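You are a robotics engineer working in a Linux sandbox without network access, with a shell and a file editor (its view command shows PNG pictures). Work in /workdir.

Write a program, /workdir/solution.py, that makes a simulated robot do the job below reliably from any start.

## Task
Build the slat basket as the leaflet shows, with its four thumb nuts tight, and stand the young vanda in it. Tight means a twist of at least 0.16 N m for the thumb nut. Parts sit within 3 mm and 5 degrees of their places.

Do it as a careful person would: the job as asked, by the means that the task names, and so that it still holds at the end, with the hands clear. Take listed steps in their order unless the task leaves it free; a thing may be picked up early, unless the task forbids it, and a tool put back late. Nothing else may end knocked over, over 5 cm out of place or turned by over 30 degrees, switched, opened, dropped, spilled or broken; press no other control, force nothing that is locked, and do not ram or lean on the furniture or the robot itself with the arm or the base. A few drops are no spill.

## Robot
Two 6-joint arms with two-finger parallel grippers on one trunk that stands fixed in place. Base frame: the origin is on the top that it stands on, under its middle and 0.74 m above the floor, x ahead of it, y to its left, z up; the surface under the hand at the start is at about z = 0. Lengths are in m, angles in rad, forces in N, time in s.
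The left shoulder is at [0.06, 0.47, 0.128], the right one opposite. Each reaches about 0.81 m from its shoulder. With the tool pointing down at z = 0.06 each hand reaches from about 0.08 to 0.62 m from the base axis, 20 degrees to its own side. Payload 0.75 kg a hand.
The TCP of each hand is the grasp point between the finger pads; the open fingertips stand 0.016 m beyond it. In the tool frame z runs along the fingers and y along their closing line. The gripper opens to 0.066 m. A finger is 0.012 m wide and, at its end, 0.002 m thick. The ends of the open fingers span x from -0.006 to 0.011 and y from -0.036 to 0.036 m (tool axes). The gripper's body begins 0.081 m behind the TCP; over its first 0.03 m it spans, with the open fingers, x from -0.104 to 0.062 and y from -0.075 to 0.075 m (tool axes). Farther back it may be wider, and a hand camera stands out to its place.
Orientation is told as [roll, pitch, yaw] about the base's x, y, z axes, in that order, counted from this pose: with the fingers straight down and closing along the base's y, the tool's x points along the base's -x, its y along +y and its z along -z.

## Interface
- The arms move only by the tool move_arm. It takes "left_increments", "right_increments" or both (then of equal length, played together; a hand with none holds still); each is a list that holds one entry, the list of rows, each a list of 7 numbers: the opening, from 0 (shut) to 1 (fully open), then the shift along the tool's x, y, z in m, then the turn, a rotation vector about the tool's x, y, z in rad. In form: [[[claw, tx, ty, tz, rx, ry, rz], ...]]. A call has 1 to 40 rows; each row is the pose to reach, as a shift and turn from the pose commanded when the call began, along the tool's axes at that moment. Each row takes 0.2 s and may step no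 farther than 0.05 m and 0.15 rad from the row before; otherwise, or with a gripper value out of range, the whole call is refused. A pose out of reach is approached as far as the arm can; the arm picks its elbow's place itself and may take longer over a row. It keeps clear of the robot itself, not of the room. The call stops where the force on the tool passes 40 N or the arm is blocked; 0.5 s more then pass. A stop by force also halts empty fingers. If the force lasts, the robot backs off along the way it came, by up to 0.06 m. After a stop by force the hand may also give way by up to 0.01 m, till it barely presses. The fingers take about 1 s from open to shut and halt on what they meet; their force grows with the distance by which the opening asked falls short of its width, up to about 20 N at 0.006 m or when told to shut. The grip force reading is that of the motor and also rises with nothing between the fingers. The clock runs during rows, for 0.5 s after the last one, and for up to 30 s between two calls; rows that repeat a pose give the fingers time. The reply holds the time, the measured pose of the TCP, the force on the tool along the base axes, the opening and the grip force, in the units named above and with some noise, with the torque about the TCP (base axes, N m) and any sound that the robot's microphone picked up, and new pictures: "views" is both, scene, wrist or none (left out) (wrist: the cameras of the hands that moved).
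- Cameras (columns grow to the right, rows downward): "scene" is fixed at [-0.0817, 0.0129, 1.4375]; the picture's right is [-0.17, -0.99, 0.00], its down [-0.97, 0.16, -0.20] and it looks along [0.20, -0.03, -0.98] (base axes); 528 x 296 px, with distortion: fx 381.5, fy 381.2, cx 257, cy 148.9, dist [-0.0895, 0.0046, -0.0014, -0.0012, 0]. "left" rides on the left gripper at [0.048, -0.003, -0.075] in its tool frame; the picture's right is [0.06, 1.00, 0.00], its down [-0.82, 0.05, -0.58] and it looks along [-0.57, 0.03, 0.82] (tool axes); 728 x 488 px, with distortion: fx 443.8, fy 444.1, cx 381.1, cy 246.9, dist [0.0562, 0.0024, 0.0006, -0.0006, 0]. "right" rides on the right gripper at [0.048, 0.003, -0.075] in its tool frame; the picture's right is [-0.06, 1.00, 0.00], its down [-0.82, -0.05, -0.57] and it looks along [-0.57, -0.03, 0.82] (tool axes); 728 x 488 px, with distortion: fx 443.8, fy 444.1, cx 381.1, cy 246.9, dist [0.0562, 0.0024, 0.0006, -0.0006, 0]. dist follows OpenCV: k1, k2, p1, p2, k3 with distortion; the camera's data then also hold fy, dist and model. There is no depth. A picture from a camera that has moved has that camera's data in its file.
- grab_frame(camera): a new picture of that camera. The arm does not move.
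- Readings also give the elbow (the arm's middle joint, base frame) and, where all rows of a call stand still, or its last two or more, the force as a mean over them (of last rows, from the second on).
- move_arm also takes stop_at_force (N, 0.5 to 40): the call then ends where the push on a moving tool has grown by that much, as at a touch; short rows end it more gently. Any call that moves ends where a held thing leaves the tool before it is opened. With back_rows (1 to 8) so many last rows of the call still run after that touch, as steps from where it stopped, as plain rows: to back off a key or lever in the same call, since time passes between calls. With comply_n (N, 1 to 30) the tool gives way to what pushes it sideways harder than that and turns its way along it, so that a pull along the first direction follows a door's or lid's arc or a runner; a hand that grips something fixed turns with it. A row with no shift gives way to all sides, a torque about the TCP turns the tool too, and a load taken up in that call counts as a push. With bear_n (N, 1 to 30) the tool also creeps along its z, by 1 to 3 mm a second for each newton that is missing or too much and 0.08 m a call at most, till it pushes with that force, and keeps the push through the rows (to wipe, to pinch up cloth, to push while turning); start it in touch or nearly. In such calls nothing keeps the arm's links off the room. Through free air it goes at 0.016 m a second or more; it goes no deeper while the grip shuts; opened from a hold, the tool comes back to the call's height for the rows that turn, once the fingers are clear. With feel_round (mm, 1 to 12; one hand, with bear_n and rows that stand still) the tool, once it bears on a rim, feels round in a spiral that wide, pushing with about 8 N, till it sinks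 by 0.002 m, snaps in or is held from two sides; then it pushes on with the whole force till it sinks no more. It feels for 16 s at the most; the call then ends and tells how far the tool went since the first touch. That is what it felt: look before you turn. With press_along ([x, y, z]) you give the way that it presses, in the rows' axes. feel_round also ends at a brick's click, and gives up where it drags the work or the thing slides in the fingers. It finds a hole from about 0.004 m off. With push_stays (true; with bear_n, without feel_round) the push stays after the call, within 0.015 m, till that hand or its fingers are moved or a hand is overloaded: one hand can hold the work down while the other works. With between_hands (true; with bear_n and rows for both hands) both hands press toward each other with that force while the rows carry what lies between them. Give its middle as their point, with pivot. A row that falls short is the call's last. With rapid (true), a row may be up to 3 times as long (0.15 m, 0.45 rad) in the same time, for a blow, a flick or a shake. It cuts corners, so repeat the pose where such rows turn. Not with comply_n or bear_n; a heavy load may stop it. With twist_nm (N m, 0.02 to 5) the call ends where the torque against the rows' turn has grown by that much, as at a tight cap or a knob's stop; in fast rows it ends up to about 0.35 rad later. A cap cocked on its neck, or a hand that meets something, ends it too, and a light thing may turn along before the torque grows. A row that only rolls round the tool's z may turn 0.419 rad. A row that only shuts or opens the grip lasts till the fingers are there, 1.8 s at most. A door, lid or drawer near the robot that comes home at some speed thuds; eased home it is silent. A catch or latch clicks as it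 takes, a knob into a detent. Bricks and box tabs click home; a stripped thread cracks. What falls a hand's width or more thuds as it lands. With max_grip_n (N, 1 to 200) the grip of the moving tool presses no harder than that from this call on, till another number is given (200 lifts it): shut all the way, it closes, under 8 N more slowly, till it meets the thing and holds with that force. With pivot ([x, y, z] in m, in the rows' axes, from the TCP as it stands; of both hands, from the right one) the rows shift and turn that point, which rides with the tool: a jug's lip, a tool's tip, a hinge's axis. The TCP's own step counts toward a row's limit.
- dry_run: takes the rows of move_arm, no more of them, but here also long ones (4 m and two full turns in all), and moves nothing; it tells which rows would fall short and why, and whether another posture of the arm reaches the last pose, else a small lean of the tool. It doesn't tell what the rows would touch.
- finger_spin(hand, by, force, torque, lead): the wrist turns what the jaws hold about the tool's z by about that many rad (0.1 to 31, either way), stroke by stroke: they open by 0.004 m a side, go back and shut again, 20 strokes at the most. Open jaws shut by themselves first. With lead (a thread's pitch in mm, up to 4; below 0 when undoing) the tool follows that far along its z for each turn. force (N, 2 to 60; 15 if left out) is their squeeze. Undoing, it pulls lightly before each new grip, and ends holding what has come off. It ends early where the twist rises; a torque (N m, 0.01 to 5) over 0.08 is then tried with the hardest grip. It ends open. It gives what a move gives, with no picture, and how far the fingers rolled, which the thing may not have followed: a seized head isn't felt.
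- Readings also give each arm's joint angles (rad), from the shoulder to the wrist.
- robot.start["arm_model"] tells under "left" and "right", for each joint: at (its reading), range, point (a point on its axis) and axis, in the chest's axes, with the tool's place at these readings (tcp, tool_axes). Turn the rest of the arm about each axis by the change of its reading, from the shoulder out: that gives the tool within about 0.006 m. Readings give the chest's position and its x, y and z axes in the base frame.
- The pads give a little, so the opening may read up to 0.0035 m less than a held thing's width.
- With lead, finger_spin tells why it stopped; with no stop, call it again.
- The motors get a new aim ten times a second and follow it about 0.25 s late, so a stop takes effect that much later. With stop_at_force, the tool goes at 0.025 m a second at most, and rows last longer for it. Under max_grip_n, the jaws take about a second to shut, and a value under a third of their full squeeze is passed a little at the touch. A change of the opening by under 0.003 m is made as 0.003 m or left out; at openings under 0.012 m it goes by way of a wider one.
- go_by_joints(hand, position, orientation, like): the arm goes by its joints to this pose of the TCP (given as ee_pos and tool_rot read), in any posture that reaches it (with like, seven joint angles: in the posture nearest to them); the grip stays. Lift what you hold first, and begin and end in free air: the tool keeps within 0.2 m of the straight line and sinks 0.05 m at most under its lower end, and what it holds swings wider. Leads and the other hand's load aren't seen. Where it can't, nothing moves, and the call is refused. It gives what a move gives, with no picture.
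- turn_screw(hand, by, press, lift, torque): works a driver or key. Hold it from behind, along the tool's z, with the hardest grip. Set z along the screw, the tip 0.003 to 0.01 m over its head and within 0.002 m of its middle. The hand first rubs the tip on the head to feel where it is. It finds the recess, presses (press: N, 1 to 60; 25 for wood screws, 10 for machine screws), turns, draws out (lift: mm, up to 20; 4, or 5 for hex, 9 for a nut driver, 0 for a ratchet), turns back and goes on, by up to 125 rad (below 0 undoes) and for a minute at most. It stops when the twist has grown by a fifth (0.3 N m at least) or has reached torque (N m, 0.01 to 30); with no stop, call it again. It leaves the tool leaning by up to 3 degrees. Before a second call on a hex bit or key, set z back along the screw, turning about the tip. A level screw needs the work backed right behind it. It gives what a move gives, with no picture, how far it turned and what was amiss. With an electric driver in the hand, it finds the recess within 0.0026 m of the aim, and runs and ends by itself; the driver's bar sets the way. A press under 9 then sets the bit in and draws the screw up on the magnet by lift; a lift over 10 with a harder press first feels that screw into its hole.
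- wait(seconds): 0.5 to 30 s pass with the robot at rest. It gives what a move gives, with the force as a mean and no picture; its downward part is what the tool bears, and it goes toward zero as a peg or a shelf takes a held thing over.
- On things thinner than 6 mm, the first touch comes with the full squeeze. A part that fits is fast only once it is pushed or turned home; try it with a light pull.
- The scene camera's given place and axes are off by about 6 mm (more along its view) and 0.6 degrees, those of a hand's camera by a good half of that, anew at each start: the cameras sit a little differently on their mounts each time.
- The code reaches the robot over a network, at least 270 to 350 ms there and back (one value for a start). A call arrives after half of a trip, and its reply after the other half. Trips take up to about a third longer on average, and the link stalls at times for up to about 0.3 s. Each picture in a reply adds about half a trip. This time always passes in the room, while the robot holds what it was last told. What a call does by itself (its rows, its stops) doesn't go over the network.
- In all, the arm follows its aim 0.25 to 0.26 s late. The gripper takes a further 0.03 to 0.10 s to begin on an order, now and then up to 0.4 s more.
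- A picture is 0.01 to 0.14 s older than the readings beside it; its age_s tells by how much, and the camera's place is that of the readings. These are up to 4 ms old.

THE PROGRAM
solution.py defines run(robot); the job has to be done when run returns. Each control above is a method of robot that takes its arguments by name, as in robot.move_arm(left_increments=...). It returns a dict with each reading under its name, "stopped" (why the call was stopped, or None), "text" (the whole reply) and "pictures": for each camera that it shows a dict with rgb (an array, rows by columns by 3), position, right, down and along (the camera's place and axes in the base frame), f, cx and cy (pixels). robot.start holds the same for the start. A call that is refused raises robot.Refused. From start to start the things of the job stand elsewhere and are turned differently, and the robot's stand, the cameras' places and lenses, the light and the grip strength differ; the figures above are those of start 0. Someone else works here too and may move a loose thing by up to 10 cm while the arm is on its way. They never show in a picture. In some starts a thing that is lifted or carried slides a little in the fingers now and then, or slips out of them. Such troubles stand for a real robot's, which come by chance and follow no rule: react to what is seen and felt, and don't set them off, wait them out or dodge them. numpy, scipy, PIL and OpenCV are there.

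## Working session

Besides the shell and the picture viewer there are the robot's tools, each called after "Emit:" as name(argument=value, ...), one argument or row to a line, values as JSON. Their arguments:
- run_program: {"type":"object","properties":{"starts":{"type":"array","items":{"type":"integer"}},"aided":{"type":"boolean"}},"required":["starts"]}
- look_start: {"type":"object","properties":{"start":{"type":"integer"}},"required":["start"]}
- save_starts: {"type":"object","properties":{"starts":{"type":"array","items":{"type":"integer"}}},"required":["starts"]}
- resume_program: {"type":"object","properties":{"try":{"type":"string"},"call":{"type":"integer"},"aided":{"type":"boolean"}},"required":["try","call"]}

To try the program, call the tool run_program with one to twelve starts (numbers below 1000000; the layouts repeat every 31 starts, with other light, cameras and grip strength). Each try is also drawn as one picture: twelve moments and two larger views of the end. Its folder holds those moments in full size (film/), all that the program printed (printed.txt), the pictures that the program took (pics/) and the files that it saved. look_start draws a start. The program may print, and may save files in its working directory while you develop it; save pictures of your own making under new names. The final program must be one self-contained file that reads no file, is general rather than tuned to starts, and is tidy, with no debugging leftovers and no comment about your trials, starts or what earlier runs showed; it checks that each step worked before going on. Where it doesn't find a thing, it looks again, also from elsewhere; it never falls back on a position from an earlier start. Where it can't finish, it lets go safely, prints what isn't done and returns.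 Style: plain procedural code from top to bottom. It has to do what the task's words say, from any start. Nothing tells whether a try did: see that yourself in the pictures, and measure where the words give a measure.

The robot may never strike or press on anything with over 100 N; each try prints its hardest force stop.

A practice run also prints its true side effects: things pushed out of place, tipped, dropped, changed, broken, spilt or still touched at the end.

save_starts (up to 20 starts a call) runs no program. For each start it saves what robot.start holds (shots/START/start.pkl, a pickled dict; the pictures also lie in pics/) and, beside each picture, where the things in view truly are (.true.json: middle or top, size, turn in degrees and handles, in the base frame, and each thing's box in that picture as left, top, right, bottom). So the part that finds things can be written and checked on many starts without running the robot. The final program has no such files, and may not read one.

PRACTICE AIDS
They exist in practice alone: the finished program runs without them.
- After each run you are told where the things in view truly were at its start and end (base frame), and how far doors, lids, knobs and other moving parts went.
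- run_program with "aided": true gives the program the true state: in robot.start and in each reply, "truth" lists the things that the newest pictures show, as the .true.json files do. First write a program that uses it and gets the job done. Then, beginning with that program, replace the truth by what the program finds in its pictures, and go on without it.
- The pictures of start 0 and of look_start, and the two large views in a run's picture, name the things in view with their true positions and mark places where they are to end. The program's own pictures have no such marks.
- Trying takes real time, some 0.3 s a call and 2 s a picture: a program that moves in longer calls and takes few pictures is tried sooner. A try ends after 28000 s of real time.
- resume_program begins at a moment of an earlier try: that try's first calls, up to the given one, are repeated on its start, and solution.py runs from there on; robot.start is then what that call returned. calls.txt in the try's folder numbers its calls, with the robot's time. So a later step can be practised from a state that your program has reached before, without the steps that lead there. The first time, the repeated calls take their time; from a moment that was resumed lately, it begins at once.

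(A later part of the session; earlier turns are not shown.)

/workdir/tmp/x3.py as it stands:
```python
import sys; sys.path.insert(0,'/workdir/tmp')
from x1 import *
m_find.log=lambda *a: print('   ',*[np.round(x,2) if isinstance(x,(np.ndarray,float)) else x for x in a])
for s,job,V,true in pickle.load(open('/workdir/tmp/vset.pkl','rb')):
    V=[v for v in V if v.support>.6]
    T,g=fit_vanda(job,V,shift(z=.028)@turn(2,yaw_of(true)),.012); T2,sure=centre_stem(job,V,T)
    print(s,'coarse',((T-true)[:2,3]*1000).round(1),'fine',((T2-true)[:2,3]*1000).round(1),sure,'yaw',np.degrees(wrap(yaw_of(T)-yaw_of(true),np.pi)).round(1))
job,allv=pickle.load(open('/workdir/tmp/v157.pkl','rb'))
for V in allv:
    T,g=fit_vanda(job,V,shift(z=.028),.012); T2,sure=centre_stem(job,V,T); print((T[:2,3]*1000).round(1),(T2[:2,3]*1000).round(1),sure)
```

```bash
cd /workdir; cat dev/m_nut.py
```

```text
from m_rods import *

# ---------------------------------------------------------------- bringing the basket within reach of upright hands

STACK_TOP = 7 * SLAT_TALL - .0005
NUT_SEATS = [shift(x, y, STACK_TOP + STRAP_TALL) for x, y in CORNERS[::-1]]


def handy_shift(job, need):
    """The short slide of the basket that best lets an upright hand work at each rod that lacks a nut;
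    none if the joints have the room they need."""
    x, y = (a.ravel() for a in np.mgrid[-.05:.051:.005, -.05:.051:.005])
    slides = shift(x, y)[(norm(np.c_[x, y] + (pose_of(job, job.base) - job.room)[:2, 3]) < .042) | (np.hypot(x, y) < .001)]
    bases, seats = slides @ pose_of(job, job.base), [seat for seat in NUT_SEATS if not is_taken(job, seat)]
    grips = np.vstack([shift(z=z) @ turn(2, np.linspace(-STROKE, STROKE, 7)) @ grips_for('nut')[0] for z in (0, .026)])
    tools = bases[:, None, None, None] @ np.array([both_ways(seat) for seat in seats])[:, :, None] @ grips
    room = np.max([joint_room(joints_for(job, side, tools)).min(3).max(2) for side in SIDES], 0).min(1)
    others, own = room_balls(job, [job.base]), BALLS['base'][::2]
    gap = np.array([(norm(carry(T, own[:, :3])[:, None] - others[:, :3]) - others[:, 3]).min() for T in bases])
    length = norm(slides[:, :2, 3])
    score = np.where(length < .001, np.where(room > need, 9, room), np.where(gap > .016, np.minimum(room, .28) - 2 * length - .01, -9))
    log('rod room', room[length < .001], room[np.argmax(score)])  #D
    return slides[np.argmax(score), :2, 3]


def is_taken(job, seat):
    return any(np.allclose(seat, done) for _, done in job.placed)


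def draw_basket(job, way):
    """Draws the basket along by one of its top slats, aiming a little farther since the arm gives."""
    slide, (grips, extra), plans = shift(*way * (1 + .005 / norm(way))), grips_for('pale', False), []
    for arm in job.arms.values():
        for seat in np.vstack([both_ways(seat) for _, seat in job.placed[8:12]]):
            poses = pose_of(job, job.base) @ seat @ grips
            cost = strain(job, arm, poses, (0, HOVER), .029) + strain(job, arm, slide @ poses, (0, HOVER), .029, [job.base]) + extra
            plans.append((cost.min() - 100 * seat[2, 3], arm, seat @ grips[np.argmin(cost)]))
    cost, arm, grip = min(plans, key=lambda plan: plan[0])
    if not np.isfinite(cost) or not check_basket(job, arm):
        return False
    if not travel(job, arm, joints_for(job, arm.side, shift(z=HOVER) @ pose_of(job, job.base) @ grip), opening=.029):
        return False
    if lower_to(job, arm, pose_of(job, job.base) @ grip):
        set_opening(job, arm, 0.)
        before = tool_pose(job, arm)
        if arm.width > .012:
            straight(job, arm, slide @ before, .004, free=False)
            put_thing(job, job.base, shift(*(tool_pose(job, arm) - before)[:2, 3]) @ pose_of(job, job.base), .002)
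            relax(job, arm)
    set_opening(job, arm, OPENING['pale'])
    straight(job, arm, shift(z=HOVER) @ tool_pose(job, arm), .02)
    return check_basket(job, arm)


def slide_basket(job, need):
    """Moves the basket till the joints keep that much room at each rod."""
    for _ in range(3):
        way = handy_shift(job, need)
        log('slide', way * 1000, job.mean[job.base.slot] * 1000)  #D
        if norm(way) < .001 or not draw_basket(job, way):
            return


# ---------------------------------------------------------------- holding the basket still with the other hand

PRESS_SPOTS = np.array([(x, y, STACK_TOP - SLAT_TALL) for x in (-PITCH, PITCH) for y in (-.025, 0, .025)]
                       + [(x, y, STACK_TOP + STRAP_TALL) for x in (-.041, .041) for y in (-PITCH, PITCH)])
SHUT_TIP = np.array([[x, y, FINGERTIP] for x in (-.0014, .0085) for y in (-.002, .002)])
STIFFNESS = np.array([180, 180, 180, 40, 40, 10])


def plan_press(job, arm, turner, seat):
    """A pose in the base's frame with the shut fingertips on the basket, far from the nut and clear of the hand that turns it."""
    count, base = 8000, pose_of(job, job.base)
    spots = np.vstack([PRESS_SPOTS] + [place[:3, 3] + [0, 0, NUT_TALL] for kind, place in job.placed if kind == 'nut'])
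    lever = norm(spots[:, :2] - seat[:2, 3])
    spot = job.dice.choice(np.flatnonzero(lever > .085), count)
    poses = hand_pose(0., 0., 0., *job.dice.uniform([-np.pi, -1, -.9], [np.pi, 1, .9], (count, 3)).T)
    tips = carry(poses, SHUT_TIP)
    poses[:, :3, 3] = spots[spot] - tips[np.arange(count), tips[..., 2].argmin(1)]
    swept = np.vstack([arm_balls(job, Record(side=turner.side, q=turner.q + [0, 0, 0, 0, 0, roll])) for roll in (-STROKE, 0, STROKE)])
    cost = strain(job, arm, base @ poses, (.006, .03), 0., more_balls=swept) + 2 * np.arccos(-poses[:, 2, 2]) - 10 * lever[spot]
    able = np.isfinite(cost)
    if not able.any():
        return None
    gap = clearance(job, arm.side, joints_for(job, arm.side, base @ poses[able]), hand_solids(0.), swept)
    cost[able] += 100 * np.maximum(.035 - gap, 0)
    k = np.argmin(cost)  #D
    log('press plan', arm.side, cost[k], able.sum(), 'spot', spots[spot[k]] * 1000, 'axis', poses[k, :3, 2], 'gap', gap[np.argmin(cost[able])] * 1000)  #D
    return poses[np.argmin(cost)]


def press_basket(job, arm, spot, force):
    """Sets the shut fingertips on the basket and bears straight down."""
    T = pose_of(job, job.base) @ spot
    if not travel(job, arm, joints_for(job, arm.side, shift(z=.03) @ T), opening=.0001) or not lower_to(job, arm, shift(z=-.001) @ T):
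        return False
    tip = shift(z=FINGERTIP)
    lever = np.array([(forward(arm.side, arm.q + d) @ tip - forward(arm.side, arm.q) @ tip)[2, 3] for d in np.eye(6) * 1e-4]) * 1e4
    before, f0, c0 = arm.q, arm.force, arm.command  #D
    nudge(job, arm, -force * lever / STIFFNESS, 4)
    log('pressed', 'lever', lever * 1000, 'cmd', (arm.command - c0) * 1000, 'got', (arm.q - before) * 1000, 'F', f0, arm.force, 'tip', (forward(arm.side, arm.q) @ tip - forward(arm.side, before) @ tip)[:3, 3] * 1000)  #D
    return True


# ---------------------------------------------------------------- screwing a nut on

NUT_OPEN, NUT_SHUT = .029, .013
TIGHT_TWIST = .19      # the least 0.16 N m and a margin
TWIST_PER_RAD = .35    # how fast the twist grows once the nut bears on the strap


def roll(job, arm, q6, views='none'):
    """Works the fingers, then turns the last joint alone to q6."""
    change = q6 - arm.command[5]
    commands = [arm.command + [0, 0, 0, 0, 0, change * share] for share in np.linspace(0, 1, int(abs(change) / .416) + 2)]
    return not play_rows(job, arm, commands, views=views)


def three_strokes(job, arm):
    """Shuts and turns, opens and turns back, and ends shut at the end of the third stroke."""
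    forth = 2 * STROKE * np.array([0, .25, .5, .75, 1, 1])
    turned, arm.opening = np.tile(np.r_[forth, forth[-1] - forth], 3)[:-7], NUT_SHUT
    return not play_rows(job, arm, [arm.command + [0, 0, 0, 0, 0, angle] for angle in turned], 3 * (6 * [NUT_SHUT] + 6 * [NUT_OPEN]), views='none')


def twist_felt(arm):
    """The twist on the last joint, from the motor's torque and from how far the joint lags."""
    return (arm.moment[2] + .9 * STIFFNESS[5] * (arm.command[5] - arm.q[5])) / 2


def centre_on_nut(job, arm, seat, slack):
    """Trims the wrist and the shoulder till the nut in the latest picture is between the open fingers.
    Gives its place, None if that fails."""
    for _ in range(7):
        mount, tool = camera_mount(arm.side, job.mean[ARM_SLOT[arm.side]]), tool_pose(job, arm)
        start = inverse(tool @ mount) @ shift(*carry(tool, NUT_IN_HAND[None])[0])
        fit = search_fit(arm.view, NUT, start, body_spread(.003, .003, .003, .004, .004, .004), 14, .8)
        if not fit or fit.support < .6:
            picture('nonut', arm.view.rgb)  #D
            log('NO NUT', fit and fit.support)  #D
            return None
        place = (tool @ mount @ fit.T)[:3, 3]
        miss = (mount @ fit.T)[:3, 3] - NUT_IN_HAND - [0, 0, .001 - .6 * np.clip(place[2] - seat[2, 3] - .001, 0, .004)]
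        log('  centre', miss * 1000, fit.support, 'nut', (inverse(pose_of(job, job.base)) @ tool @ mount @ fit.T)[:3, 3] * 1000, 'z', tool[2, 3] * 1000)  #D
        off = np.abs(miss) / [slack, .0025, .0017]
        joints = [3, 4] * int(off[:2].max() > 1) + [1] * int(off[2] > 1)
        if joints:
            J = np.array([carry(inverse(forward(arm.side, arm.q)) @ forward(arm.side, arm.q + d), NUT_IN_HAND[None])[0] - NUT_IN_HAND for d in np.eye(6) * 1e-4]) * 1e4
            change = np.zeros(6)
            change[joints] = np.linalg.lstsq(J[joints].T, np.clip(miss * np.where(off > 1, .7, .2), -.003, .003), rcond=None)[0]
            nudge(job, arm, change, eased=True)
        if off.max() < 1.6:
            return place
        take_picture(job, arm)
    return None


def felt_stroke(job, arm, end, friction, most):
    """One stroke, in ever shorter steps as the twist grows; gives the twists felt and whether three steps in a row met the full twist."""
    arm.opening, felt = NUT_SHUT, []
    while arm.command[5] < end - .03:
        step = STROKE if most < .055 else max(.07, (TIGHT_TWIST - .04 - most) / TWIST_PER_RAD)
        if not roll(job, arm, min(arm.command[5] + step, end)) or arm.width < NUT_SHUT + .005:
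            log('OFF NUT', arm.width * 1000)  #D
            break
        felt.append(twist_felt(arm) - friction)
        most = max(most, felt[-1])
        if len(felt) > 2 and min(felt[-3:]) > TIGHT_TWIST - .035 and np.mean(felt[-3:]) > TIGHT_TWIST:
            return felt, True
    return felt, False


def run_down(job, arm, seat, trail):
    """Spins the nut down and tight, noting its places in trail. Where the fingers slip round it first, two slips at the full twist will do.
    It ends where the basket is no longer held or the fingers catch on the strap,
    and leaves them as they are where they have lost the nut."""
    middle, frictions, most, slips, tight = arm.q[5], [.06], 0., 0, False
    for _ in range(36):
        arm.opening = NUT_OPEN
        if tight or not roll(job, arm, middle - STROKE, 'wrist') or arm.width > NUT_OPEN + .0018 or other_arm(job, arm).force[2] < 9:
            break
        place = centre_on_nut(job, arm, seat, .002 if len(frictions) < 9 else .0013)
        if place is None:
            return False
        trail.append(place)
        if len(frictions) < 9 and place[2] > seat[2, 3] + .0012 and frictions[-1] < np.median(frictions) + .08:
            three_strokes(job, arm)
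            frictions.append(twist_felt(arm))
            log('strokes', frictions[-1] * 100, 'w', arm.width * 1000, 'F', other_arm(job, arm).force)  #D
        else:
            frictions += [np.median(frictions)] * (9 - len(frictions))
            felt, tight = felt_stroke(job, arm, middle + STROKE, np.median(frictions), most)
            log('stroke', tight, np.median(frictions) * 100, np.array(felt) * 100, 'w', arm.width * 1000, 'F', other_arm(job, arm).force)  #D
            most = max(felt, default=0.)
            slips += sum(twist > TIGHT_TWIST - .025 for twist in felt) > 1
            tight = tight or slips > 1
        if arm.width < NUT_SHUT + .005:
            return False
        if arm.width > GRIP_WIDTH['nut'] + .001:
            tight = False
            break
    arm.opening = NUT_OPEN
    roll(job, arm, middle)
    return tight


def follow_basket(job, before, after):
    """Moves the basket's known pose as two of its points have moved."""
    (x0, y0, _), (x1, y1, _) = before[1] - before[0], after[1] - after[0]
    move = shift(*np.mean(after, 0)[:2]) @ turn(2, np.arctan2(y1, x1) - np.arctan2(y0, x0)) @ shift(*-np.mean(before, 0)[:2])
    log('basket followed', (move @ pose_of(job, job.base) - pose_of(job, job.base))[:2, 3] * 1000, np.degrees(yaw_of(move)))  #D
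    put_thing(job, job.base, move @ pose_of(job, job.base), .002)


def tighten(job, arm, seat, force):
    """Turns the nut between the fingers tight while the other hand holds the basket; both hands then rise."""
    holder, tight, trail = other_arm(job, arm), False, []
    for _ in range(4):
        spot = plan_press(job, holder, arm, seat)
        pressing = spot is not None and press_basket(job, holder, spot, force)
        if pressing:
            tip = tool_pose(job, holder) @ [0, 0, FINGERTIP, 1]
            tight = run_down(job, arm, seat, trail)
            if trail:
                follow_basket(job, [tip[:3], trail[0]], [(tool_pose(job, holder) @ [0, 0, FINGERTIP, 1])[:3], trail[-1]])
        if tool_pose(job, holder)[2, 3] < ABOVE_ALL:
            relax(job, holder)
            straight(job, holder, shift(z=.04) @ tool_pose(job, holder), .008, free=False)
        if pressing:
            break
    else:
        set_opening(job, arm, NUT_OPEN)
    straight(job, arm, shift(z=.03) @ tool_pose(job, arm))
    base_may_have_moved(job, .002)
    return tight


def set_nut(job, plan):
    """Screws the held nut on, and goes back to it as long as it is on its rod and not tight."""
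    arm, seat = plan.arm, plan.seat
    if not engage(job, arm, seat, .007):
        return False
    job.last_place['nut'], arm.load = tool_pose(job, arm)[:2, 3], None
    for force in np.linspace(10, 14, 5):
        relax(job, arm)
        tight = tighten(job, arm, seat, force)
        T = find_on_rods(job, arm, 'nut', seat)
        log('NUT', tight, T is not None and (T - seat)[:3, 3] * 1000)  #D
        if tight and (T is None or on_seat('nut', T, seat)):
            return True
        if T is None:
            return False
        grip = pose_of(job, job.base) @ shift(z=max(T[2, 3] - seat[2, 3], .003)) @ seat @ plan.grip
        if not travel(job, arm, joints_for(job, arm.side, shift(z=.024) @ grip), opening=NUT_OPEN + .004) or not lower_to(job, arm, grip):
            break
    job.stuck = True
    return False


# ---------------------------------------------------------------- standing the vanda in the basket

def stand_vanda(job, arm, seat):
    """Stands the held vanda on the basket's floor and measures it there; gives its entry and the grip that it was let go with."""
    lower_to(job, arm, shift(z=-.001) @ pose_of(job, job.base) @ seat @ inverse(arm.load.pose))
    q = arm.q
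    let_go(job, arm)
    vanda = add_thing(job, 'vanda', pose_of(job, job.base) @ seat, stray=True)
    T = gauge_vanda(job, pose_of(job, vanda))
    if T is None:
        drop_thing(job, vanda)
        return None, None
    put_thing(job, vanda, T)
    return vanda, inverse(T) @ true_pose(job, arm.side, q)


def set_vanda(job, plan):
    """Lowers the held vanda between the hoops, and takes it up again as it was let go till it stands in the middle."""
    arm = plan.arm
    T = pose_of(job, job.base) @ plan.seat @ inverse(arm.load.pose)
    if not travel(job, arm, joints_for(job, arm.side, shift(z=.095) @ T)) or not straight(job, arm, shift(z=HOVER) @ T):
        return False
    while still_held(job, arm):
        seat = min(both_ways(plan.seat), key=lambda way: abs(yaw_of(inverse(pose_of(job, job.base) @ way) @ tool_pose(job, arm) @ arm.load.pose)))
        vanda, grip = stand_vanda(job, arm, seat)
        if vanda is None:
            break
        miss = inverse(pose_of(job, job.base) @ seat) @ pose_of(job, vanda)
        log('VANDA', miss[:2, 3] * 1000, np.degrees(wrap(yaw_of(miss), np.pi)))  #D
        job.vanda_tries += 1
        if miss[2, 2] < .99:
            break
        if max(norm(miss[:2, 3]) / .003, abs(wrap(yaw_of(miss), np.pi)) / np.radians(5)) < .55 + .03 * job.vanda_tries:
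            drop_thing(job, vanda)
            return True
        if job.vanda_tries > 9 or not take(job, Record(arm=arm, thing=vanda, end=np.eye(4), grip=grip, rest=np.eye(4))):
            break
    return False
```

```bash
cd /workdir; cat dev/m_part.py
```

```text
from m_look import *

# ---------------------------------------------------------------- grips and what they cost

GRIP_WIDTH = {'pale': .016, 'dark': .016, 'strap': .016, 'nut': .0225, 'vanda': .013}
OPENING = {'pale': .029, 'dark': .029, 'strap': .029, 'nut': .0355, 'vanda': .04}
HOLES = np.array([[-PITCH, 0, 0], [PITCH, 0, 0]])
HOVER = .045
NUT_IN_HAND = np.array([.0015, 0, .019])
STROKE = .83           # how far the hand can roll to either side of a strap without meeting the hoop


def tip_height(lean):
    """The height of the TCP at which the leaning fingers just reach the table."""
    return FINGERTIP * np.cos(lean) + np.maximum(.0085 * np.sin(lean), -.002 * np.sin(lean))


def grips_for(kind, seating=True):
    """TCP poses in the part's frame, the camera looking along it, and what each costs; not all of them will do for seating it."""
    leans = np.array([0, -.1, .1, -.2, .2, -.3, .3, -.42, .45, -.55, .6])
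    if kind == 'vanda':
        lean = np.arange(-.75, .91, .15)
        return hand_pose(0., 0., .138, 0., lean) @ shift(x=-.002), 2 * np.abs(lean)
    if kind == 'nut':
        lean = leans[:1 if seating else None]
        return hand_pose(NUT_IN_HAND[0], 0., .0025 + tip_height(lean), 0., lean), 3 * np.abs(lean)
    offset, lean = (a.ravel() for a in np.meshgrid([.024, .034, .01, -.01, -.03, .046, -.048, .064, -.068], leans - .05))
    grips = hand_pose(-offset, 0., .003 * (kind != 'strap') + tip_height(lean), 0., lean)
    cost = 3 * np.abs(lean + .05) + np.tile([0, .6, 1, 1.2, 2, 2, 3, 7, 7], len(leans))
    if not seating:
        swayed = [shift(z=.002) @ grips[::2] @ shift(z=FINGERTIP) @ turn(0, sway) @ shift(z=-FINGERTIP) for sway in (-.16, .16) if kind != 'strap']
        return np.vstack([grips, *swayed]), np.concatenate([cost] + [cost[::2] + 2] * len(swayed))
    holes = carry(inverse(grips @ MOUNT['left']), HOLES + [0, 0, FACES[kind][1]])
    shown = (np.abs(holes[..., 1]) < .5 * holes[..., 2]) & [True, kind != 'strap']
    keep = shown.any(1) & (np.abs(offset) < .04)
    return grips[keep], (cost + ~shown @ [.8, .4])[keep]


def toppled(job, thing):
    return pose_of(job, thing)[2, 2] < .6


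def tilted_nut(angle):
    """The pose of a nut that touches the table, tilted that far from upright."""
    T = turn(1, angle) @ shift(z=-NUT_DISC)
    return shift(z=-carry(T, WHOLE_NUT[0][:, :3])[:, 2].min()) @ T


def moving_grips(job, thing):
    """Grips for moving a part on the table, their costs, and the pose over its new place in which it is let go.
    One on its side is set down on an edge, tipped so far that it falls onto its foot;
    a nut that is upside down is first stood on its rim."""
    if not toppled(job, thing):
        return *grips_for(thing.kind, False), np.eye(4)
    if thing.kind == 'vanda':
        yaw, lean = (a.ravel() for a in np.meshgrid(np.arange(16) * np.pi / 16, [-1.2, -1.05, -.9, .9, 1.05, 1.2]))
        return hand_pose(0., 0., .075, yaw, lean) @ shift(x=-.002), np.abs(lean), np.eye(4)
    if pose_of(job, thing)[2, 2] < -.6:
        lean = np.array([.7, .62, .54, .46])
        return hand_pose(0., 0., NUT_DISC, 0., np.pi - lean) @ shift(-.0035, 0, .0015 - FINGERTIP), -lean, tilted_nut(1.77)
    wide, tall = HALF_SECTION[thing.kind]
    offsets = {'nut': [.0015], 'strap': [-.046, .046]}.get(thing.kind, [-.02, .02, -.046, .046])
    offset, yaw, lean = (a.ravel() for a in np.meshgrid(offsets, [0, np.pi], [0, -.15, .15, -.3, .3]))
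    grips = shift(z=tall) @ turn(0, np.pi / 2) @ turn(2, yaw) @ hand_pose(offset, 0., .008 - wide + tip_height(lean), 0., lean)
    return grips, 4 * np.abs(lean) + 15 * np.abs(offset + .02), shift(y=wide) @ turn(0, -.75) @ shift(y=-wide)


def turns_of(kind):
    """The turns about the vertical that leave the part looking the same."""
    return turn(2, np.linspace(0, 2 * np.pi, 16 if kind == 'nut' else 2, endpoint=False))


def backed_off(kind, T):
    """Where the tool waits before it takes a part with the pose T, and after it has let go there."""
    return T @ shift(z=-.09) if kind == 'vanda' else shift(z=HOVER) @ T


def drawn_back(rest):
    """Where the opened fingers go from a part set down tipped, so as to help it over."""
    return shift(0, *np.array([-.022, .004]) * rest[1, 2]) @ rest


def strain(job, arm, poses, lifts, opening, skip=(), gap=.002, more_balls=np.zeros((0, 4))):
    """What it costs to have the tool at each pose and at these heights over it; inf where it can't."""
    q = joints_for(job, arm.side, shift(z=np.array(lifts))[:, None] @ poses)
    room = joint_room(q).min(0)
    cost, able = np.full(len(poses), np.inf), room > .06
    if able.any():
        balls = np.vstack([room_balls(job, skip), more_balls])
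        gaps = clearance(job, arm.side, q[:, able].reshape(-1, 6), hand_solids(opening), balls, -.01).reshape(len(lifts), -1).min(0)
        cost[able] = np.where(gaps > gap, 4 * np.maximum(.35 - room[able], 0) + 150 * np.maximum(.025 - own_room(q[:, able]).min(0), 0) + 100 * np.maximum(.008 - gaps, 0), np.inf)
    return cost + sum(3 * (np.abs(q - barred).max(-1).min(0) < .25) for barred in arm.barred)


def taking_costs(job, arm, T, kind, grips, skip=(), gap=.002):
    """Costs of the grips on a part at T, for each of its turns."""
    poses = ((T @ turns_of(kind))[:, None] @ grips).reshape(-1, 4, 4)
    cost = strain(job, arm, poses, (0, HOVER / 2, HOVER), OPENING[kind], skip, gap)
    if kind == 'vanda':
        cost += strain(job, arm, backed_off(kind, poses), (0,), FULL_OPEN, skip)
    return cost.reshape(-1, len(grips))


def seating_costs(job, arm, seat, kind, grips):
    """Costs of the grips for bringing a part to its seat, for either way round, and how far short of the seat it is let go."""
    ways, opening = pose_of(job, job.base) @ both_ways(seat), GRIP_WIDTH[kind] + .008
    if kind == 'nut':
        costs = [strain(job, arm, way @ turn(2, np.linspace(-STROKE, STROKE, 7)) @ grips, (0, .026), opening, [job.base]).max() for way in ways]
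        return (costs + (np.sign(seat[0, 3]) == [1, -1]))[:, None], np.zeros((2, 1))
    top = ROD_TOP + .02 - seat[2, 3]
    if kind == 'vanda':
        costs = taking_costs(job, arm, ways[0], kind, grips) + [strain(job, arm, way @ grips, (top,), opening) for way in ways]
        return costs, np.zeros(costs.shape)
    drops = np.array([0, .004, .008, .012] if seat[2, 3] < .05 else [0])
    costs = np.array([[strain(job, arm, way @ grips, np.linspace(drop, top, 5), opening, gap=.003 * (kind != 'strap')) + 100 * drop for way in ways] for drop in drops])
    return costs.min(0), drops[costs.argmin(0)]


def doubt_of(thing):
    return 2 * thing.tries + 1.5 * (thing.seen < 2)


def plan_part(job, kind, seat):
    """The cheapest way to bring a part of this kind to its seat with one arm."""
    grips, extra = grips_for(kind)
    plans = []
    for arm in job.arms.values():
        seating, drops = seating_costs(job, arm, seat, kind, grips)
        nearer = norm(SHOULDER[arm.side] - job.room[:3, 3]) < norm(SHOULDER[other_arm(job, arm).side] - job.room[:3, 3])
        for thing in [thing for thing in job.things if thing.kind == kind and thing.tries < 3 and not toppled(job, thing) and np.isfinite(seating).any()]:
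            cost = taking_costs(job, arm, pose_of(job, thing), kind, grips, [thing])[:, None] + seating + extra
            end, way, k = np.unravel_index(np.argmin(cost), cost.shape)
            handy = norm(SHOULDER[other_arm(job, arm).side] - pose_of(job, thing)[:3, 3]) < .56
            plans.append(Record(cost=cost[end, way, k] + .5 * nearer + .5 * handy + doubt_of(thing), arm=arm, thing=thing, end=turns_of(kind)[end],
                                grip=grips[k], rest=np.eye(4), seat=both_ways(seat)[way], drop=drops[way, k]))
    return min([plan for plan in plans if np.isfinite(plan.cost)], key=lambda plan: plan.cost, default=None)


def plan_move(job, things, seat, later, shun=()):
    """One of the things, an arm that can take it and a free place for it, from where an arm can later bring it to the seat."""
    kind, takings, plans = things[0].kind, [], []
    (grips, extra), turns = grips_for(kind), turns_of(kind)
    seatings = [(arm, seating_costs(later, arm, seat, kind, grips)[0].min(0) + extra) for arm in job.arms.values()]
    for thing in things:
        loose, more, rest = moving_grips(job, thing)
        takings += [(taking_costs(job, arm, pose_of(job, thing), kind, loose, [thing]) + more + doubt_of(thing), arm, thing, loose, rest) for arm in job.arms.values()]
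    takings = sorted([taking for taking in takings if np.isfinite(taking[0]).any()], key=lambda taking: taking[0].min())[:3]
    if not takings:
        return None
    spots = [free_spots(job, kind, near, shun) for near in (None, pose_of(job, takings[0][2])[:2, 3])]
    for spot in np.vstack(spots[::-1] if shun else spots):
        onward = min([(taking_costs(later, arm, spot, kind, grips) + cost).min() for arm, cost in seatings if np.isfinite(cost).any()], default=np.inf)
        for cost, arm, thing, loose, rest in takings if np.isfinite(onward) else []:
            cost = cost[:, None] + np.max([taking_costs(job, arm, spot, kind, T @ loose) for T in [rest] + [drawn_back(rest)] * bool(rest[1, 2])], 0) + onward
            end, way, k = np.unravel_index(np.argmin(cost), cost.shape)
            if np.isfinite(cost.min()):
                plans.append(Record(cost=cost.min(), arm=arm, thing=thing, end=turns[end], grip=loose[k], rest=rest, spot=spot @ turns[way]))
        if len(plans) > 12:
            break
    return min(plans, key=lambda plan: plan.cost, default=None)


def free_spots(job, kind, near=None, shun=()):
    """Free places on the table, the roomiest first: near a given place, or else where both arms reach, and away from the things to shun."""
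    x, y, yaw = (a.ravel() for a in np.mgrid[-.18:.19:.02, -.18:.19:.02, 0:np.pi:np.pi / (1 if kind == 'nut' else 8)])
    middle = np.array([.24, 0]) if near is None else near
    poses, balls = flat_pose(x + middle[0], y + middle[1], yaw), room_balls(job)
    balls = balls[(balls[:, 2] < .03) & (norm(balls[:, :2] - middle) < .4)]
    ends = carry(poses, HOLES * (.01 if kind == 'nut' else 1.15))
    gap = gap_to_segment(ends[:, 0], ends[:, 1], balls) - (.03 if kind == 'vanda' else .01)
    flat = norm(ends[:, :, None, :2] - table_cells(job)[:, :2]).min(2).max(1) < .03
    reach = np.array([norm(poses[:, :2, 3] - at[:2]) for at in SHOULDER.values()])
    stretch = np.maximum((reach.max(0) if near is None else reach.min(0)) - .52, 0)
    score = np.minimum(gap, .03) - .3 * stretch - .05 * np.hypot(x, y) * (near is not None)
    score -= sum(np.maximum(.24 - norm((poses - pose_of(job, thing))[:, :2, 3]), 0) for thing in shun) + np.maximum(.25 - reach.min(0), 0)
    order = np.argsort(job.dice.uniform(0, .004, len(x)) - score)
    return poses[order[((gap > .012) & flat & (poses[:, 0, 3] > .06))[order]][:80]]


# ---------------------------------------------------------------- taking a part and putting it down

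def upside_down(job, view, nut):
    """Whether the picture shows the nut lying with the wide end of its bore up; then it is entered so."""
    flat = shift(*carry(pose_of(job, nut), [[0, 0, NUT_TALL / 2]])[0]) @ shift(z=-NUT_TALL / 2)
    narrow, wide = [search_fit(view, shape, inverse(camera_of(job, view)) @ flat, body_spread(.003, .003, .002, .01, .01, .01), 8) for shape in BORES]
    log('bore', narrow and narrow.support, wide and wide.support)  #D
    if not narrow or not wide or wide.support < max(narrow.support - .08, .8):
        return False
    nut.stray, wide.T = True, wide.T @ shift(z=NUT_TALL) @ turn(1, np.pi)
    wide.points = WHOLE_NUT[0][:, :3]
    put_thing(job, nut, grounded(job, view, wide, 'nut'))
    return True


def sighted(job, view, thing):
    """Whether the picture shows the thing where it was; its place is brought up to date."""
    if thing.kind == 'vanda':
        green = green_votes(job, [view], carry(pose_of(job, thing), VANDA))
        log('vanda check', [(part.sum(), np.count_nonzero(part)) for part in np.split(green, [len(STEM)])])  #D
        picture('vandacheck', spots_on(view, carry(inverse(camera_of(job, view)) @ pose_of(job, thing), VANDA)))  #D
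        return green[:len(STEM) if toppled(job, thing) else None].sum() > 0
    if thing.kind == 'nut' and upside_down(job, view, thing):
        return True
    if not thing.stray:
        return among(thing, note_things(job, view))
    flips = turn(1, [0, np.pi] if thing.kind == 'nut' and toppled(job, thing) else [0])
    starts = pose_of(job, thing) @ shift(z=NUT_TALL / 2) @ flips @ shift(z=-NUT_TALL / 2)
    fit = fit_stray(job, view, thing.kind, starts, body_spread(.003, .003, .003, .04, .03, .03), 14)
    if fit:
        picture('stray', overlay(view, fit))  #D
        put_thing(job, thing, grounded(job, view, fit, thing.kind))
    return bool(fit)


def take(job, plan):
    """Grips the part and lifts it; the plan's end turns the part's frame to the one that its grip is given in."""
    arm, thing, kind = plan.arm, plan.thing, plan.thing.kind
    free_hand(job, arm)
    thing.tries += 1
    was = pose_of(job, thing)
    hover = joints_for(job, arm.side, backed_off(kind, was @ plan.end @ plan.grip))
    if not travel(job, arm, hover, True, opening=FULL_OPEN):
        set_opening(job, arm, OPENING[kind])
        if not travel(job, arm, hover, True):
            return False
    found = sighted(job, arm.view, thing)
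    log('take', arm.side, kind, thing.name, found, pose_twist(inverse(was) @ pose_of(job, thing))[[0, 1, 5]] * 1000)  #D
    if not found:
        drop_thing(job, thing)
    if not found or pose_of(job, thing)[:3, 2] @ was[:3, 2] < .8:
        return False
    T, arm.opening = pose_of(job, thing) @ plan.end @ plan.grip, OPENING[kind]
    flat_strap = kind == 'strap' and not thing.stray
    if not np.isfinite(strain(job, arm, T[None], (0, HOVER / 2), arm.opening, [thing], 0.)[0]) or not lower_to(job, arm, shift(z=-.001 * flat_strap) @ T):
        straight(job, arm, backed_off(kind, T))
        return False
    if flat_strap:
        relax(job, arm)
    set_opening(job, arm, 0.)
    width = 2 * HALF_SECTION[kind][1] if plan.rest[1, 2] else GRIP_WIDTH[kind]
    arm.load = Record(kind=kind, pose=inverse(tool_pose(job, arm)) @ pose_of(job, thing) @ plan.end, width=width, rest=plan.rest)
    arm.load.pose[1, 3] = inverse(plan.grip)[1, 3]
    log('gripped', arm.width * 1000)  #D
    drop_thing(job, thing)
    if abs(arm.width + .001 - width) > .003:
        let_go(job, arm)
        return False
    straight(job, arm, shift(z=HOVER) @ tool_pose(job, arm), look=True)
    return check_load(job, arm)


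def lower_to(job, arm, T):
    """Comes down to T in three goes, so that the last starts close above it."""
    for lift in (.022, .008, 0):
        if not straight(job, arm, shift(z=lift) @ T, .012 if lift > .01 else .005, free=lift > 0, **{'stop_at_force': 22.} if arm.load and not lift else {}):
            return False
    log('lowered', (tool_pose(job, arm) - T)[:3, 3] * 1000)  #D
    return True


def let_go(job, arm, lift=0.):
    kind = arm.load.kind
    job.last_place[kind] = tool_pose(job, arm)[:2, 3]
    set_opening(job, arm, OPENING[kind] if kind == 'vanda' else min(arm.width + .01, FULL_OPEN))
    arm.load = None
    straight(job, arm, shift(z=lift) @ tool_pose(job, arm) if lift else backed_off(kind, tool_pose(job, arm)), .02)


def still_held(job, arm):
    if arm.load and arm.width < arm.load.width - .0045:
        log('LOST', arm.load.kind, arm.width * 1000, tool_pose(job, arm)[:3, 3] * 1000)  #D
        job.last_place[arm.load.kind], arm.load = tool_pose(job, arm)[:2, 3], None
    return bool(arm.load)


def check_load(job, arm):
    """Measures how the held part sits in the fingers, from the hand's latest picture; it may have pivoted between them."""
    if not still_held(job, arm) or arm.load.kind == 'vanda' or arm.load.rest[2, 2] < 1:
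        return bool(arm.load)
    mount, load, fits = camera_mount(arm.side, job.mean[ARM_SLOT[arm.side]]), arm.load, []
    spread = body_spread(.002, .001, .002, .004, .004, .004) if load.kind == 'nut' else body_spread(.003, .001, .002, .02, .04, .015)
    for pivot in (0,) if load.kind == 'nut' else (0, .12, -.12, .25, -.25, .4, -.4, .55, -.55, .7, -.7):
        start = shift(.003, 0, .011) @ turn(1, pivot) @ shift(-.003, 0, -.011) @ load.pose
        fits += filter(None, [search_fit(arm.view, SHAPES[load.kind], inverse(mount) @ start, spread, 6 if pivot else 14, .86)])
        if fits and fits[-1].support > .8:
            break
    fit = max(fits, key=lambda fit: fit.support + .03 * (fit is fits[0]), default=None)
    log('held', *(fit and (fit.count, fit.support, pose_twist(inverse(load.pose) @ mount @ fit.T) * 1000, len(fits)) or ()))  #D
    fit and picture('held', overlay(arm.view, fit))  #D
    if not fit or fit.support < .62:
        return False
    load.pose = mount @ fit.T
    return True


def put_down(job, arm, spot):
    if not travel(job, arm, joints_for(job, arm.side, shift(z=.04) @ spot @ arm.load.rest @ inverse(arm.load.pose)), True):
        return False
    kind, known = arm.load.kind, check_load(job, arm)
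    if not arm.load:
        return False
    lower_to(job, arm, spot @ arm.load.rest @ inverse(arm.load.pose))
    if arm.load.rest[1, 2]:
        set_opening(job, arm, arm.width + .007)
        straight(job, arm, spot @ drawn_back(arm.load.rest) @ inverse(arm.load.pose), .005, free=False)
    on_rim = arm.load.rest[2, 2] < 0
    let_go(job, arm)
    spot = gauge_vanda(job, spot) if kind == 'vanda' else spot @ tilted_nut(np.pi / 2) if on_rim else spot
    if known and spot is not None:
        add_thing(job, kind, spot, stray=kind == 'vanda' or on_rim).seen = 2
    return True


def put_aside(job, arm):
    """Lays what the hand still holds on a free place nearby."""
    for _ in range(3):
        if still_held(job, arm):
            spots = free_spots(job, arm.load.kind, tool_pose(job, arm)[:2, 3])
            spots = (spots[:, None] @ turns_of(arm.load.kind)).reshape(-1, 4, 4)
            cost = strain(job, arm, spots @ arm.load.rest @ inverse(arm.load.pose), (.003, HOVER), OPENING[arm.load.kind])
            cost += np.linspace(0, 2, len(spots))
            log('put aside', cost.min(), spots[np.argmin(cost), :2, 3] * 1000)  #D
            if np.isfinite(cost.min()):
                put_down(job, arm, spots[np.argmin(cost)])
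    return not arm.load


def search(job, kind):
    """Looks for a missing part round its last place, and all over the table once no other of its kind is left."""
    views = look_round(job, job.last_place[kind]) if kind in job.last_place else []
    if kind == 'vanda':
        meet_vanda(job, views)
    elif kind in missing(job) and views:
        meet_stray(job, views, kind)
    if not any(thing.kind == kind for thing in job.things):
        survey(job)


def move_part(job, things, seat, later, shun=()):
    """Lays one of the things where it is better to take; false if there is no way to."""
    plan = plan_move(job, things, seat, later, shun) if things else None
    log('move', plan and (plan.arm.side, plan.thing.kind, plan.thing.name, plan.cost, plan.spot[:2, 3] * 1000, plan.grip[:3, 3] * 1000, plan.grip[:3, 2]))  #D
    if plan and take(job, plan):
        put_down(job, plan.arm, plan.spot)
    return bool(plan)
```

```bash
cd /workdir; sed -n '/^def centre_stem/,/^def find_vanda/p' tmp/dev_036/m_find.py; grep -n "STEM\|VANDA" dev/m_shape.py; python3 tmp/x3.py 2>&1 | tail -70; cat dev/m_rods.py
```

```text
def centre_stem(job, views, T):
    """Shifts the vanda till its stem is midway between the stem's two edges, wherever the pictures show both."""
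    ways, misses, offsets, axis = [[.2, 0], [0, .2]], [0., 0.], np.linspace(-.015, .015, 61), carry(T, STEM)
    for view in views:
        aside = np.cross([0, 0, 1], axis[0] - camera_of(job, view)[:3, 3])
        pixels = project(view, carry(inverse(camera_of(job, view)), axis[:, None] + offsets[:, None] * aside / norm(aside)))
        green = (sample(view.green, pixels) + 1) / 2
        green = green[(green[:, [0, -1]].max(1) < .25) & (np.abs(.03 * green.mean(1) - .0115) < .002) & in_sight(view, pixels).all(1)]
        if len(green) > 3:
            ways.append(aside[:2] / norm(aside))
            misses.append(np.median(green @ offsets / green.sum(1)))
    log('stem', np.round(np.degrees(np.arctan2(*np.transpose(ways)[::-1]))[2:]), np.array(misses[2:]) * 1000)  #D
    return shift(*np.linalg.lstsq(np.array(ways), np.array(misses), rcond=None)[0]) @ T


def find_vanda(job, views):
25:STEM, STEM_WIDTH = np.linspace([0, 0, .06], [0, 0, .11], 20), .0135
26:VANDA = np.vstack([STEM] + [(1 - t) ** 2 * np.array([0, 0, foot]) + 2 * t * (1 - t) * np.array([.4 * x, .4 * y, bend]) + t * t * np.array([x, y, z])
28:VANDA_BOXES = np.array([[0, 0, .025, .028, .028, .028], [0, 0, .09, .008, .008, .04], [0, 0, .16, .07, .016, .035]])
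155 coarse [-1.2 -1.6] fine [-0.5 -0.6] True yaw 1.3
       stem view 0.63 0.83 0.75
       stem view 0.89 0.91 -1.5
       stem view 0.26 0.11 2.25
    stem [ 29. -40.] [ 0.8 -1.5] 0.8
156 coarse [ 0.5 -2.6] fine [ 0.3 -0.6] True yaw 2.3
       stem view 0.65 0.82 -0.5
       stem view 0.64 0.55 -3.0
       stem view 0.46 0.37 -2.0
    stem [-155.  109.   76.] [-0.5 -3.  -2. ] 0.96
157 coarse [-1.2  2.7] fine [0.5 0.2] True yaw 2.0
       stem view 0.51 0.76 0.75
       stem view 0.81 0.84 0.0
       stem view 0.72 0.88 0.25
    stem [ 53. 129. -59.] [0.8 0.  0.2] 0.93
158 coarse [-1.2 -0.2] fine [-0.5  0.1] True yaw 0.9
       stem view 0.59 0.82 1.25
       stem view 0.92 0.87 -0.25
       stem view 0.7 0.77 0.0
    stem [ 35. -40. 123.] [ 1.2 -0.2  0. ] 1.01
163 coarse [-1.  -0.8] fine [-0.2  0. ] True yaw 1.1
       stem view 0.67 0.65 0.0
       stem view 0.64 0.23 2.25
       stem view 0.64 0.87 -0.25
    stem [-146.   34.] [ 0.  -0.2] 0.1
164 coarse [ 0.4 -0.5] fine [ 0.2 -0.5] False yaw 0.9
       stem view 0.68 0.82 1.0
       stem view 0.75 0.83 -0.75
       stem view 0.22 0.01 7.75
    stem [ 50. -33.] [ 1.  -0.8] 0.94
165 coarse [ 0.  -2.1] fine [-0.  -0.7] True yaw 0.2
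       stem view 0.8 0.74 -0.25
       stem view 0.63 0.63 -1.0
       stem view 0.12 0.1 5.0
    stem [-142.  115.] [-0.2 -1. ] 0.89
166 coarse [-1.   0.3] fine [-0.1 -0.4] True yaw 0.8
       stem view 0.49 0.74 0.5
       stem view 0.39 0.07 -0.75
    stem [34.] [0.5] 0.1
167 coarse [ 0.5 -0.2] fine [0.9 0.1] False yaw -0.1
       stem view 0.47 0.83 -0.5
       stem view 0.82 0.84 -0.75
       stem view 0.46 0.24 0.5
    stem [ 38. 141.] [-0.5 -0.8] 0.88
168 coarse [-0.3  2.1] fine [-0.2  1.1] True yaw 1.8
       stem view 0.63 0.8 1.5
       stem view 0.87 0.83 -1.0
       stem view 0.1 0.06 -3.75
    stem [ 43. -38.] [ 1.5 -1. ] 0.93
176 coarse [ 0.5 -2.2] fine [ 0.7 -0.3] True yaw 2.5
       stem view 0.78 0.8 0.0
       stem view 0.56 0.54 -3.0
       stem view 0.01 0.0 -9.25
    stem [-149.  114.] [ 0. -3.] 0.94
[-2.3 -1. ] [-0.8 -3.5] True
       stem view 0.78 0.83 0.5
       stem view 0.54 0.73 -1.75
       stem view 0.75 0.91 -2.0
    stem [-148.  136.   85.] [ 0.5 -1.8 -2. ] 1.12
[ 3.2 -0.5] [ 3.8 -2.5] True
       stem view 0.67 0.83 -0.25
       stem view 0.62 0.15 -2.75
       stem view 0.5 0.44 -2.0
    stem [-154.   79.] [-0.2 -2. ] 0.64
[0.3 2.8] [1.7 0.6] True
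       stem view 0.65 0.82 -0.5
       stem view 0.64 0.54 -3.25
       stem view 0.46 0.37 -2.0
    stem [-155.  109.   76.] [-0.5 -3.2 -2. ] 0.96
[ 2.7 -1.1] [ 4.6 -3.8] True
from m_part import *

# ---------------------------------------------------------------- threading a part onto the rods

def holes_of(kind):
    return HOLES[:1] * 0 if kind == 'nut' else HOLES


def shoulder_lever(job, arm):
    return norm((tool_pose(job, arm) @ arm.load.pose)[:2, 3] - SHOULDER[arm.side][:2])


def seat_joints(job, arm, seat, z):
    return joints_for(job, arm.side, shift(z=z - seat[2, 3]) @ pose_of(job, job.base) @ seat @ inverse(arm.load.pose))


def aim_errors(job, arm, seat, q):
    """How the holes miss the rods and how the part is tilted, once the shoulder alone has lowered it to their tips."""
    for _ in range(2):
        T = true_pose(job, arm.side, q) @ arm.load.pose
        q = q + [0, (T[2, 3] - ROD_TOP) / shoulder_lever(job, arm), 0, 0, 0, 0]
    T, holes = true_pose(job, arm.side, q) @ arm.load.pose, holes_of(arm.load.kind)
    return (carry(T, holes) - carry(pose_of(job, job.base) @ seat, holes))[:, :2].ravel(), T[:2, 2]


def aim(job, arm, seat, tolerance):
    """Trims the joints till the holes are over the rods, with the wrist alone where that tilts the part little."""
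    for _ in range(9):
        miss, tilt = aim_errors(job, arm, seat, arm.q)
        log('  aim', miss * 1000, np.degrees(tilt))  #D
        if norm(miss.reshape(-1, 2)).max() < tolerance and norm(tilt) < .03:
            return True
        slopes = [np.concatenate(aim_errors(job, arm, seat, arm.q + d)) - np.r_[miss, tilt] for d in np.eye(6) * 1e-4]
        scale = np.r_[np.full(len(miss), .0002), .012, .012]
        J, error = np.transpose(slopes) * 1e4 / scale[:, None], np.r_[miss, tilt] / scale
        for joints in ([3, 4, 5], [0, 2, 3, 4, 5]):
            change, A = np.zeros(6), J[:, joints]
            change[joints] = -np.linalg.solve(A.T @ A + np.eye(len(joints)) / .04 ** 2, A.T @ error)
            if norm(error + J @ change) < 2:
                break
        change[np.abs(change) < .0008] = 0
        lift = (tool_pose(job, arm) - true_pose(job, arm.side, arm.q + change))[2, 3]
        change[1] = -lift / shoulder_lever(job, arm) * (lift > .002)
        before = arm.q  #D
        if not nudge(job, arm, change):
            return False
        log('    change', change * 1000, 'got', (arm.q - before) * 1000)  #D
    return False


def load_height(job, arm):
    """The height of the held part's underside at its higher hole."""
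    return carry(tool_pose(job, arm) @ arm.load.pose, holes_of(arm.load.kind))[:, 2].max()


def basket_in_place(job, arm):
    """Measures the basket past the held part, in the hand's latest picture; false if it isn't there."""
    held = inverse(camera_mount(arm.side, job.mean[ARM_SLOT[arm.side]])) @ arm.load.pose
    support = locate_basket(job, arm.view, [(SHAPES[arm.load.kind][1] + [0, 0, 0, .003, .003, .003], held)], .005)
    return support is None or support > .45


def hover_over(job, arm, seat):
    """Brings the held part level over the rods and measures it and the basket there."""
    for _ in range(3):
        q = seat_joints(job, arm, seat, ROD_TOP)
        q[1] -= .014 / norm(forward(arm.side, q)[:2, 3] - SHOULDER[arm.side][:2])
        if joint_room(q) < 0 or not travel(job, arm, q, True) or not check_load(job, arm):
            return False
        if norm((tool_pose(job, arm) @ arm.load.pose)[:2, 2]) < .1:
            return basket_in_place(job, arm)
    return False


def sink_to(job, arm, z):
    """Lowers the held part by the shoulder alone, making up once or twice for what friction holds back."""
    for _ in range(3):
        gap = (tool_pose(job, arm) @ arm.load.pose)[2, 3] - z
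        if gap > .002:
            before = arm.q[1]  #D
            nudge(job, arm, np.array([0, min(gap, .06 if _ == 0 else .004) / shoulder_lever(job, arm), 0, 0, 0, 0]), int(gap / .004) + 1)
            log('  sink', gap * 1000, 'got', (arm.q[1] - before) * shoulder_lever(job, arm) * 1000, 'lead', (arm.command - arm.q) * 1000, arm.force)  #D
    take_picture(job, arm)


def engage(job, arm, seat, depth):
    """Lowers the held part that far over the rods' tips, and tries again if it stands on them or has missed them."""
    for _ in range(4):
        job.base_known = False
        if not hover_over(job, arm, seat):
            return False
        aim(job, arm, seat, .0006)
        sink_to(job, arm, ROD_TOP - depth)
        base_may_have_moved(job, .0007)
        held = check_load(job, arm) and basket_in_place(job, arm)
        held and log('engage', (load_height(job, arm) - ROD_TOP) * 1000, aim_errors(job, arm, seat, arm.q)[0] * 1000, arm.force)  #D
        if held and load_height(job, arm) < ROD_TOP - .003 and np.abs(aim_errors(job, arm, seat, arm.q)[0]).max() < .0045:
            return True
        straight(job, arm, shift(z=.025) @ tool_pose(job, arm))
        if not arm.load:
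            break
    return False


def thread_on(job, arm, seat, drop):
    """Lowers the held slat or strap down the rods to its seat and lets go."""
    if not engage(job, arm, seat, .009):
        return False
    for _ in range(2):
        z = (tool_pose(job, arm) @ arm.load.pose)[2, 3]
        if z > seat[2, 3] + drop + .002:
            follow(job, arm, [seat_joints(job, arm, seat, z) for z in np.linspace(z, seat[2, 3] + drop, 6)[1:]], .007, free=False)
    log('seated', (load_height(job, arm) - seat[2, 3] - drop) * 1000, (tool_pose(job, arm) @ arm.load.pose - pose_of(job, job.base) @ seat)[:2, 3] * 1000, arm.force)  #D
    let_go(job, arm, ROD_TOP + .025 - seat[2, 3] + .03 * (arm.load.kind == 'strap'))
    base_may_have_moved(job, .002)
    return True


def find_on_rods(job, arm, kind, seat):
    """The pose, in the base's frame, in which new pictures show the part on or over its seat; None if they don't."""
    poses, rise = [], ROD_TOP - seat[2, 3]
    spread = body_spread(.0005, .0005, .003, .003, .003, .003) if kind == 'nut' else body_spread(.001, .001, .002, .01, .02, .01)
    while len(poses) < 3 and check_basket(job, arm, carry(seat, SHAPES[kind][0][::2 if kind == 'nut' else 8, :3]), poses):
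        poses.append(tool_pose(job, arm))
        T = inverse(camera_of(job, arm.view)) @ pose_of(job, job.base)
        lifts = [(0, 0)] + [(a, b) for a in np.linspace(0, rise, 4) for b in np.linspace(0, rise, 4) if len(poses) > 1 and abs(a - b) < .06 * (kind != 'nut') + .001]
        starts = [T @ seat @ shift(z=(a + b) / 2) @ turn(1, np.arctan2(a - b, 2 * PITCH)) for a, b in lifts]
        fits = [fit_edges(arm.view, SHAPES[kind], start, spread, [(basket_shape(job)[1], T)], reach=10) for start in starts]
        fit = max(filter(None, fits), key=lambda fit: fit.support + .1 * (fit is fits[0]), default=None)
        log('verify', *(fit and (fit.count, fit.support, pose_twist(inverse(T @ seat) @ fit.T) * 1000) or ()), 'base', job.mean[job.base.slot] * 1000)  #D
        fit and picture('verify', overlay(arm.view, fit))  #D
        if fit and fit.support > .7 and (kind != 'strap' or looks_like(job, arm.view, fit.T, kind)) and (len(poses) > 1 or on_seat(kind, inverse(T) @ fit.T, seat)):
            return inverse(T) @ fit.T
    return None


def on_seat(kind, T, seat):
    return T is not None and (carry(T, holes_of(kind))[:, 2] - seat[2, 3]).max() < .0028


def set_bar(job, plan):
    """Threads the held slat or strap on; one that is left hanging on the rods is entered as a stray."""
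    kind = plan.arm.load.kind
    if not thread_on(job, plan.arm, plan.seat, plan.drop):
        return False
    T = find_on_rods(job, plan.arm, kind, plan.seat)
    if T is not None and not on_seat(kind, T, plan.seat):
        add_thing(job, kind, pose_of(job, job.base) @ T, stray=True)
    return on_seat(kind, T, plan.seat)
```

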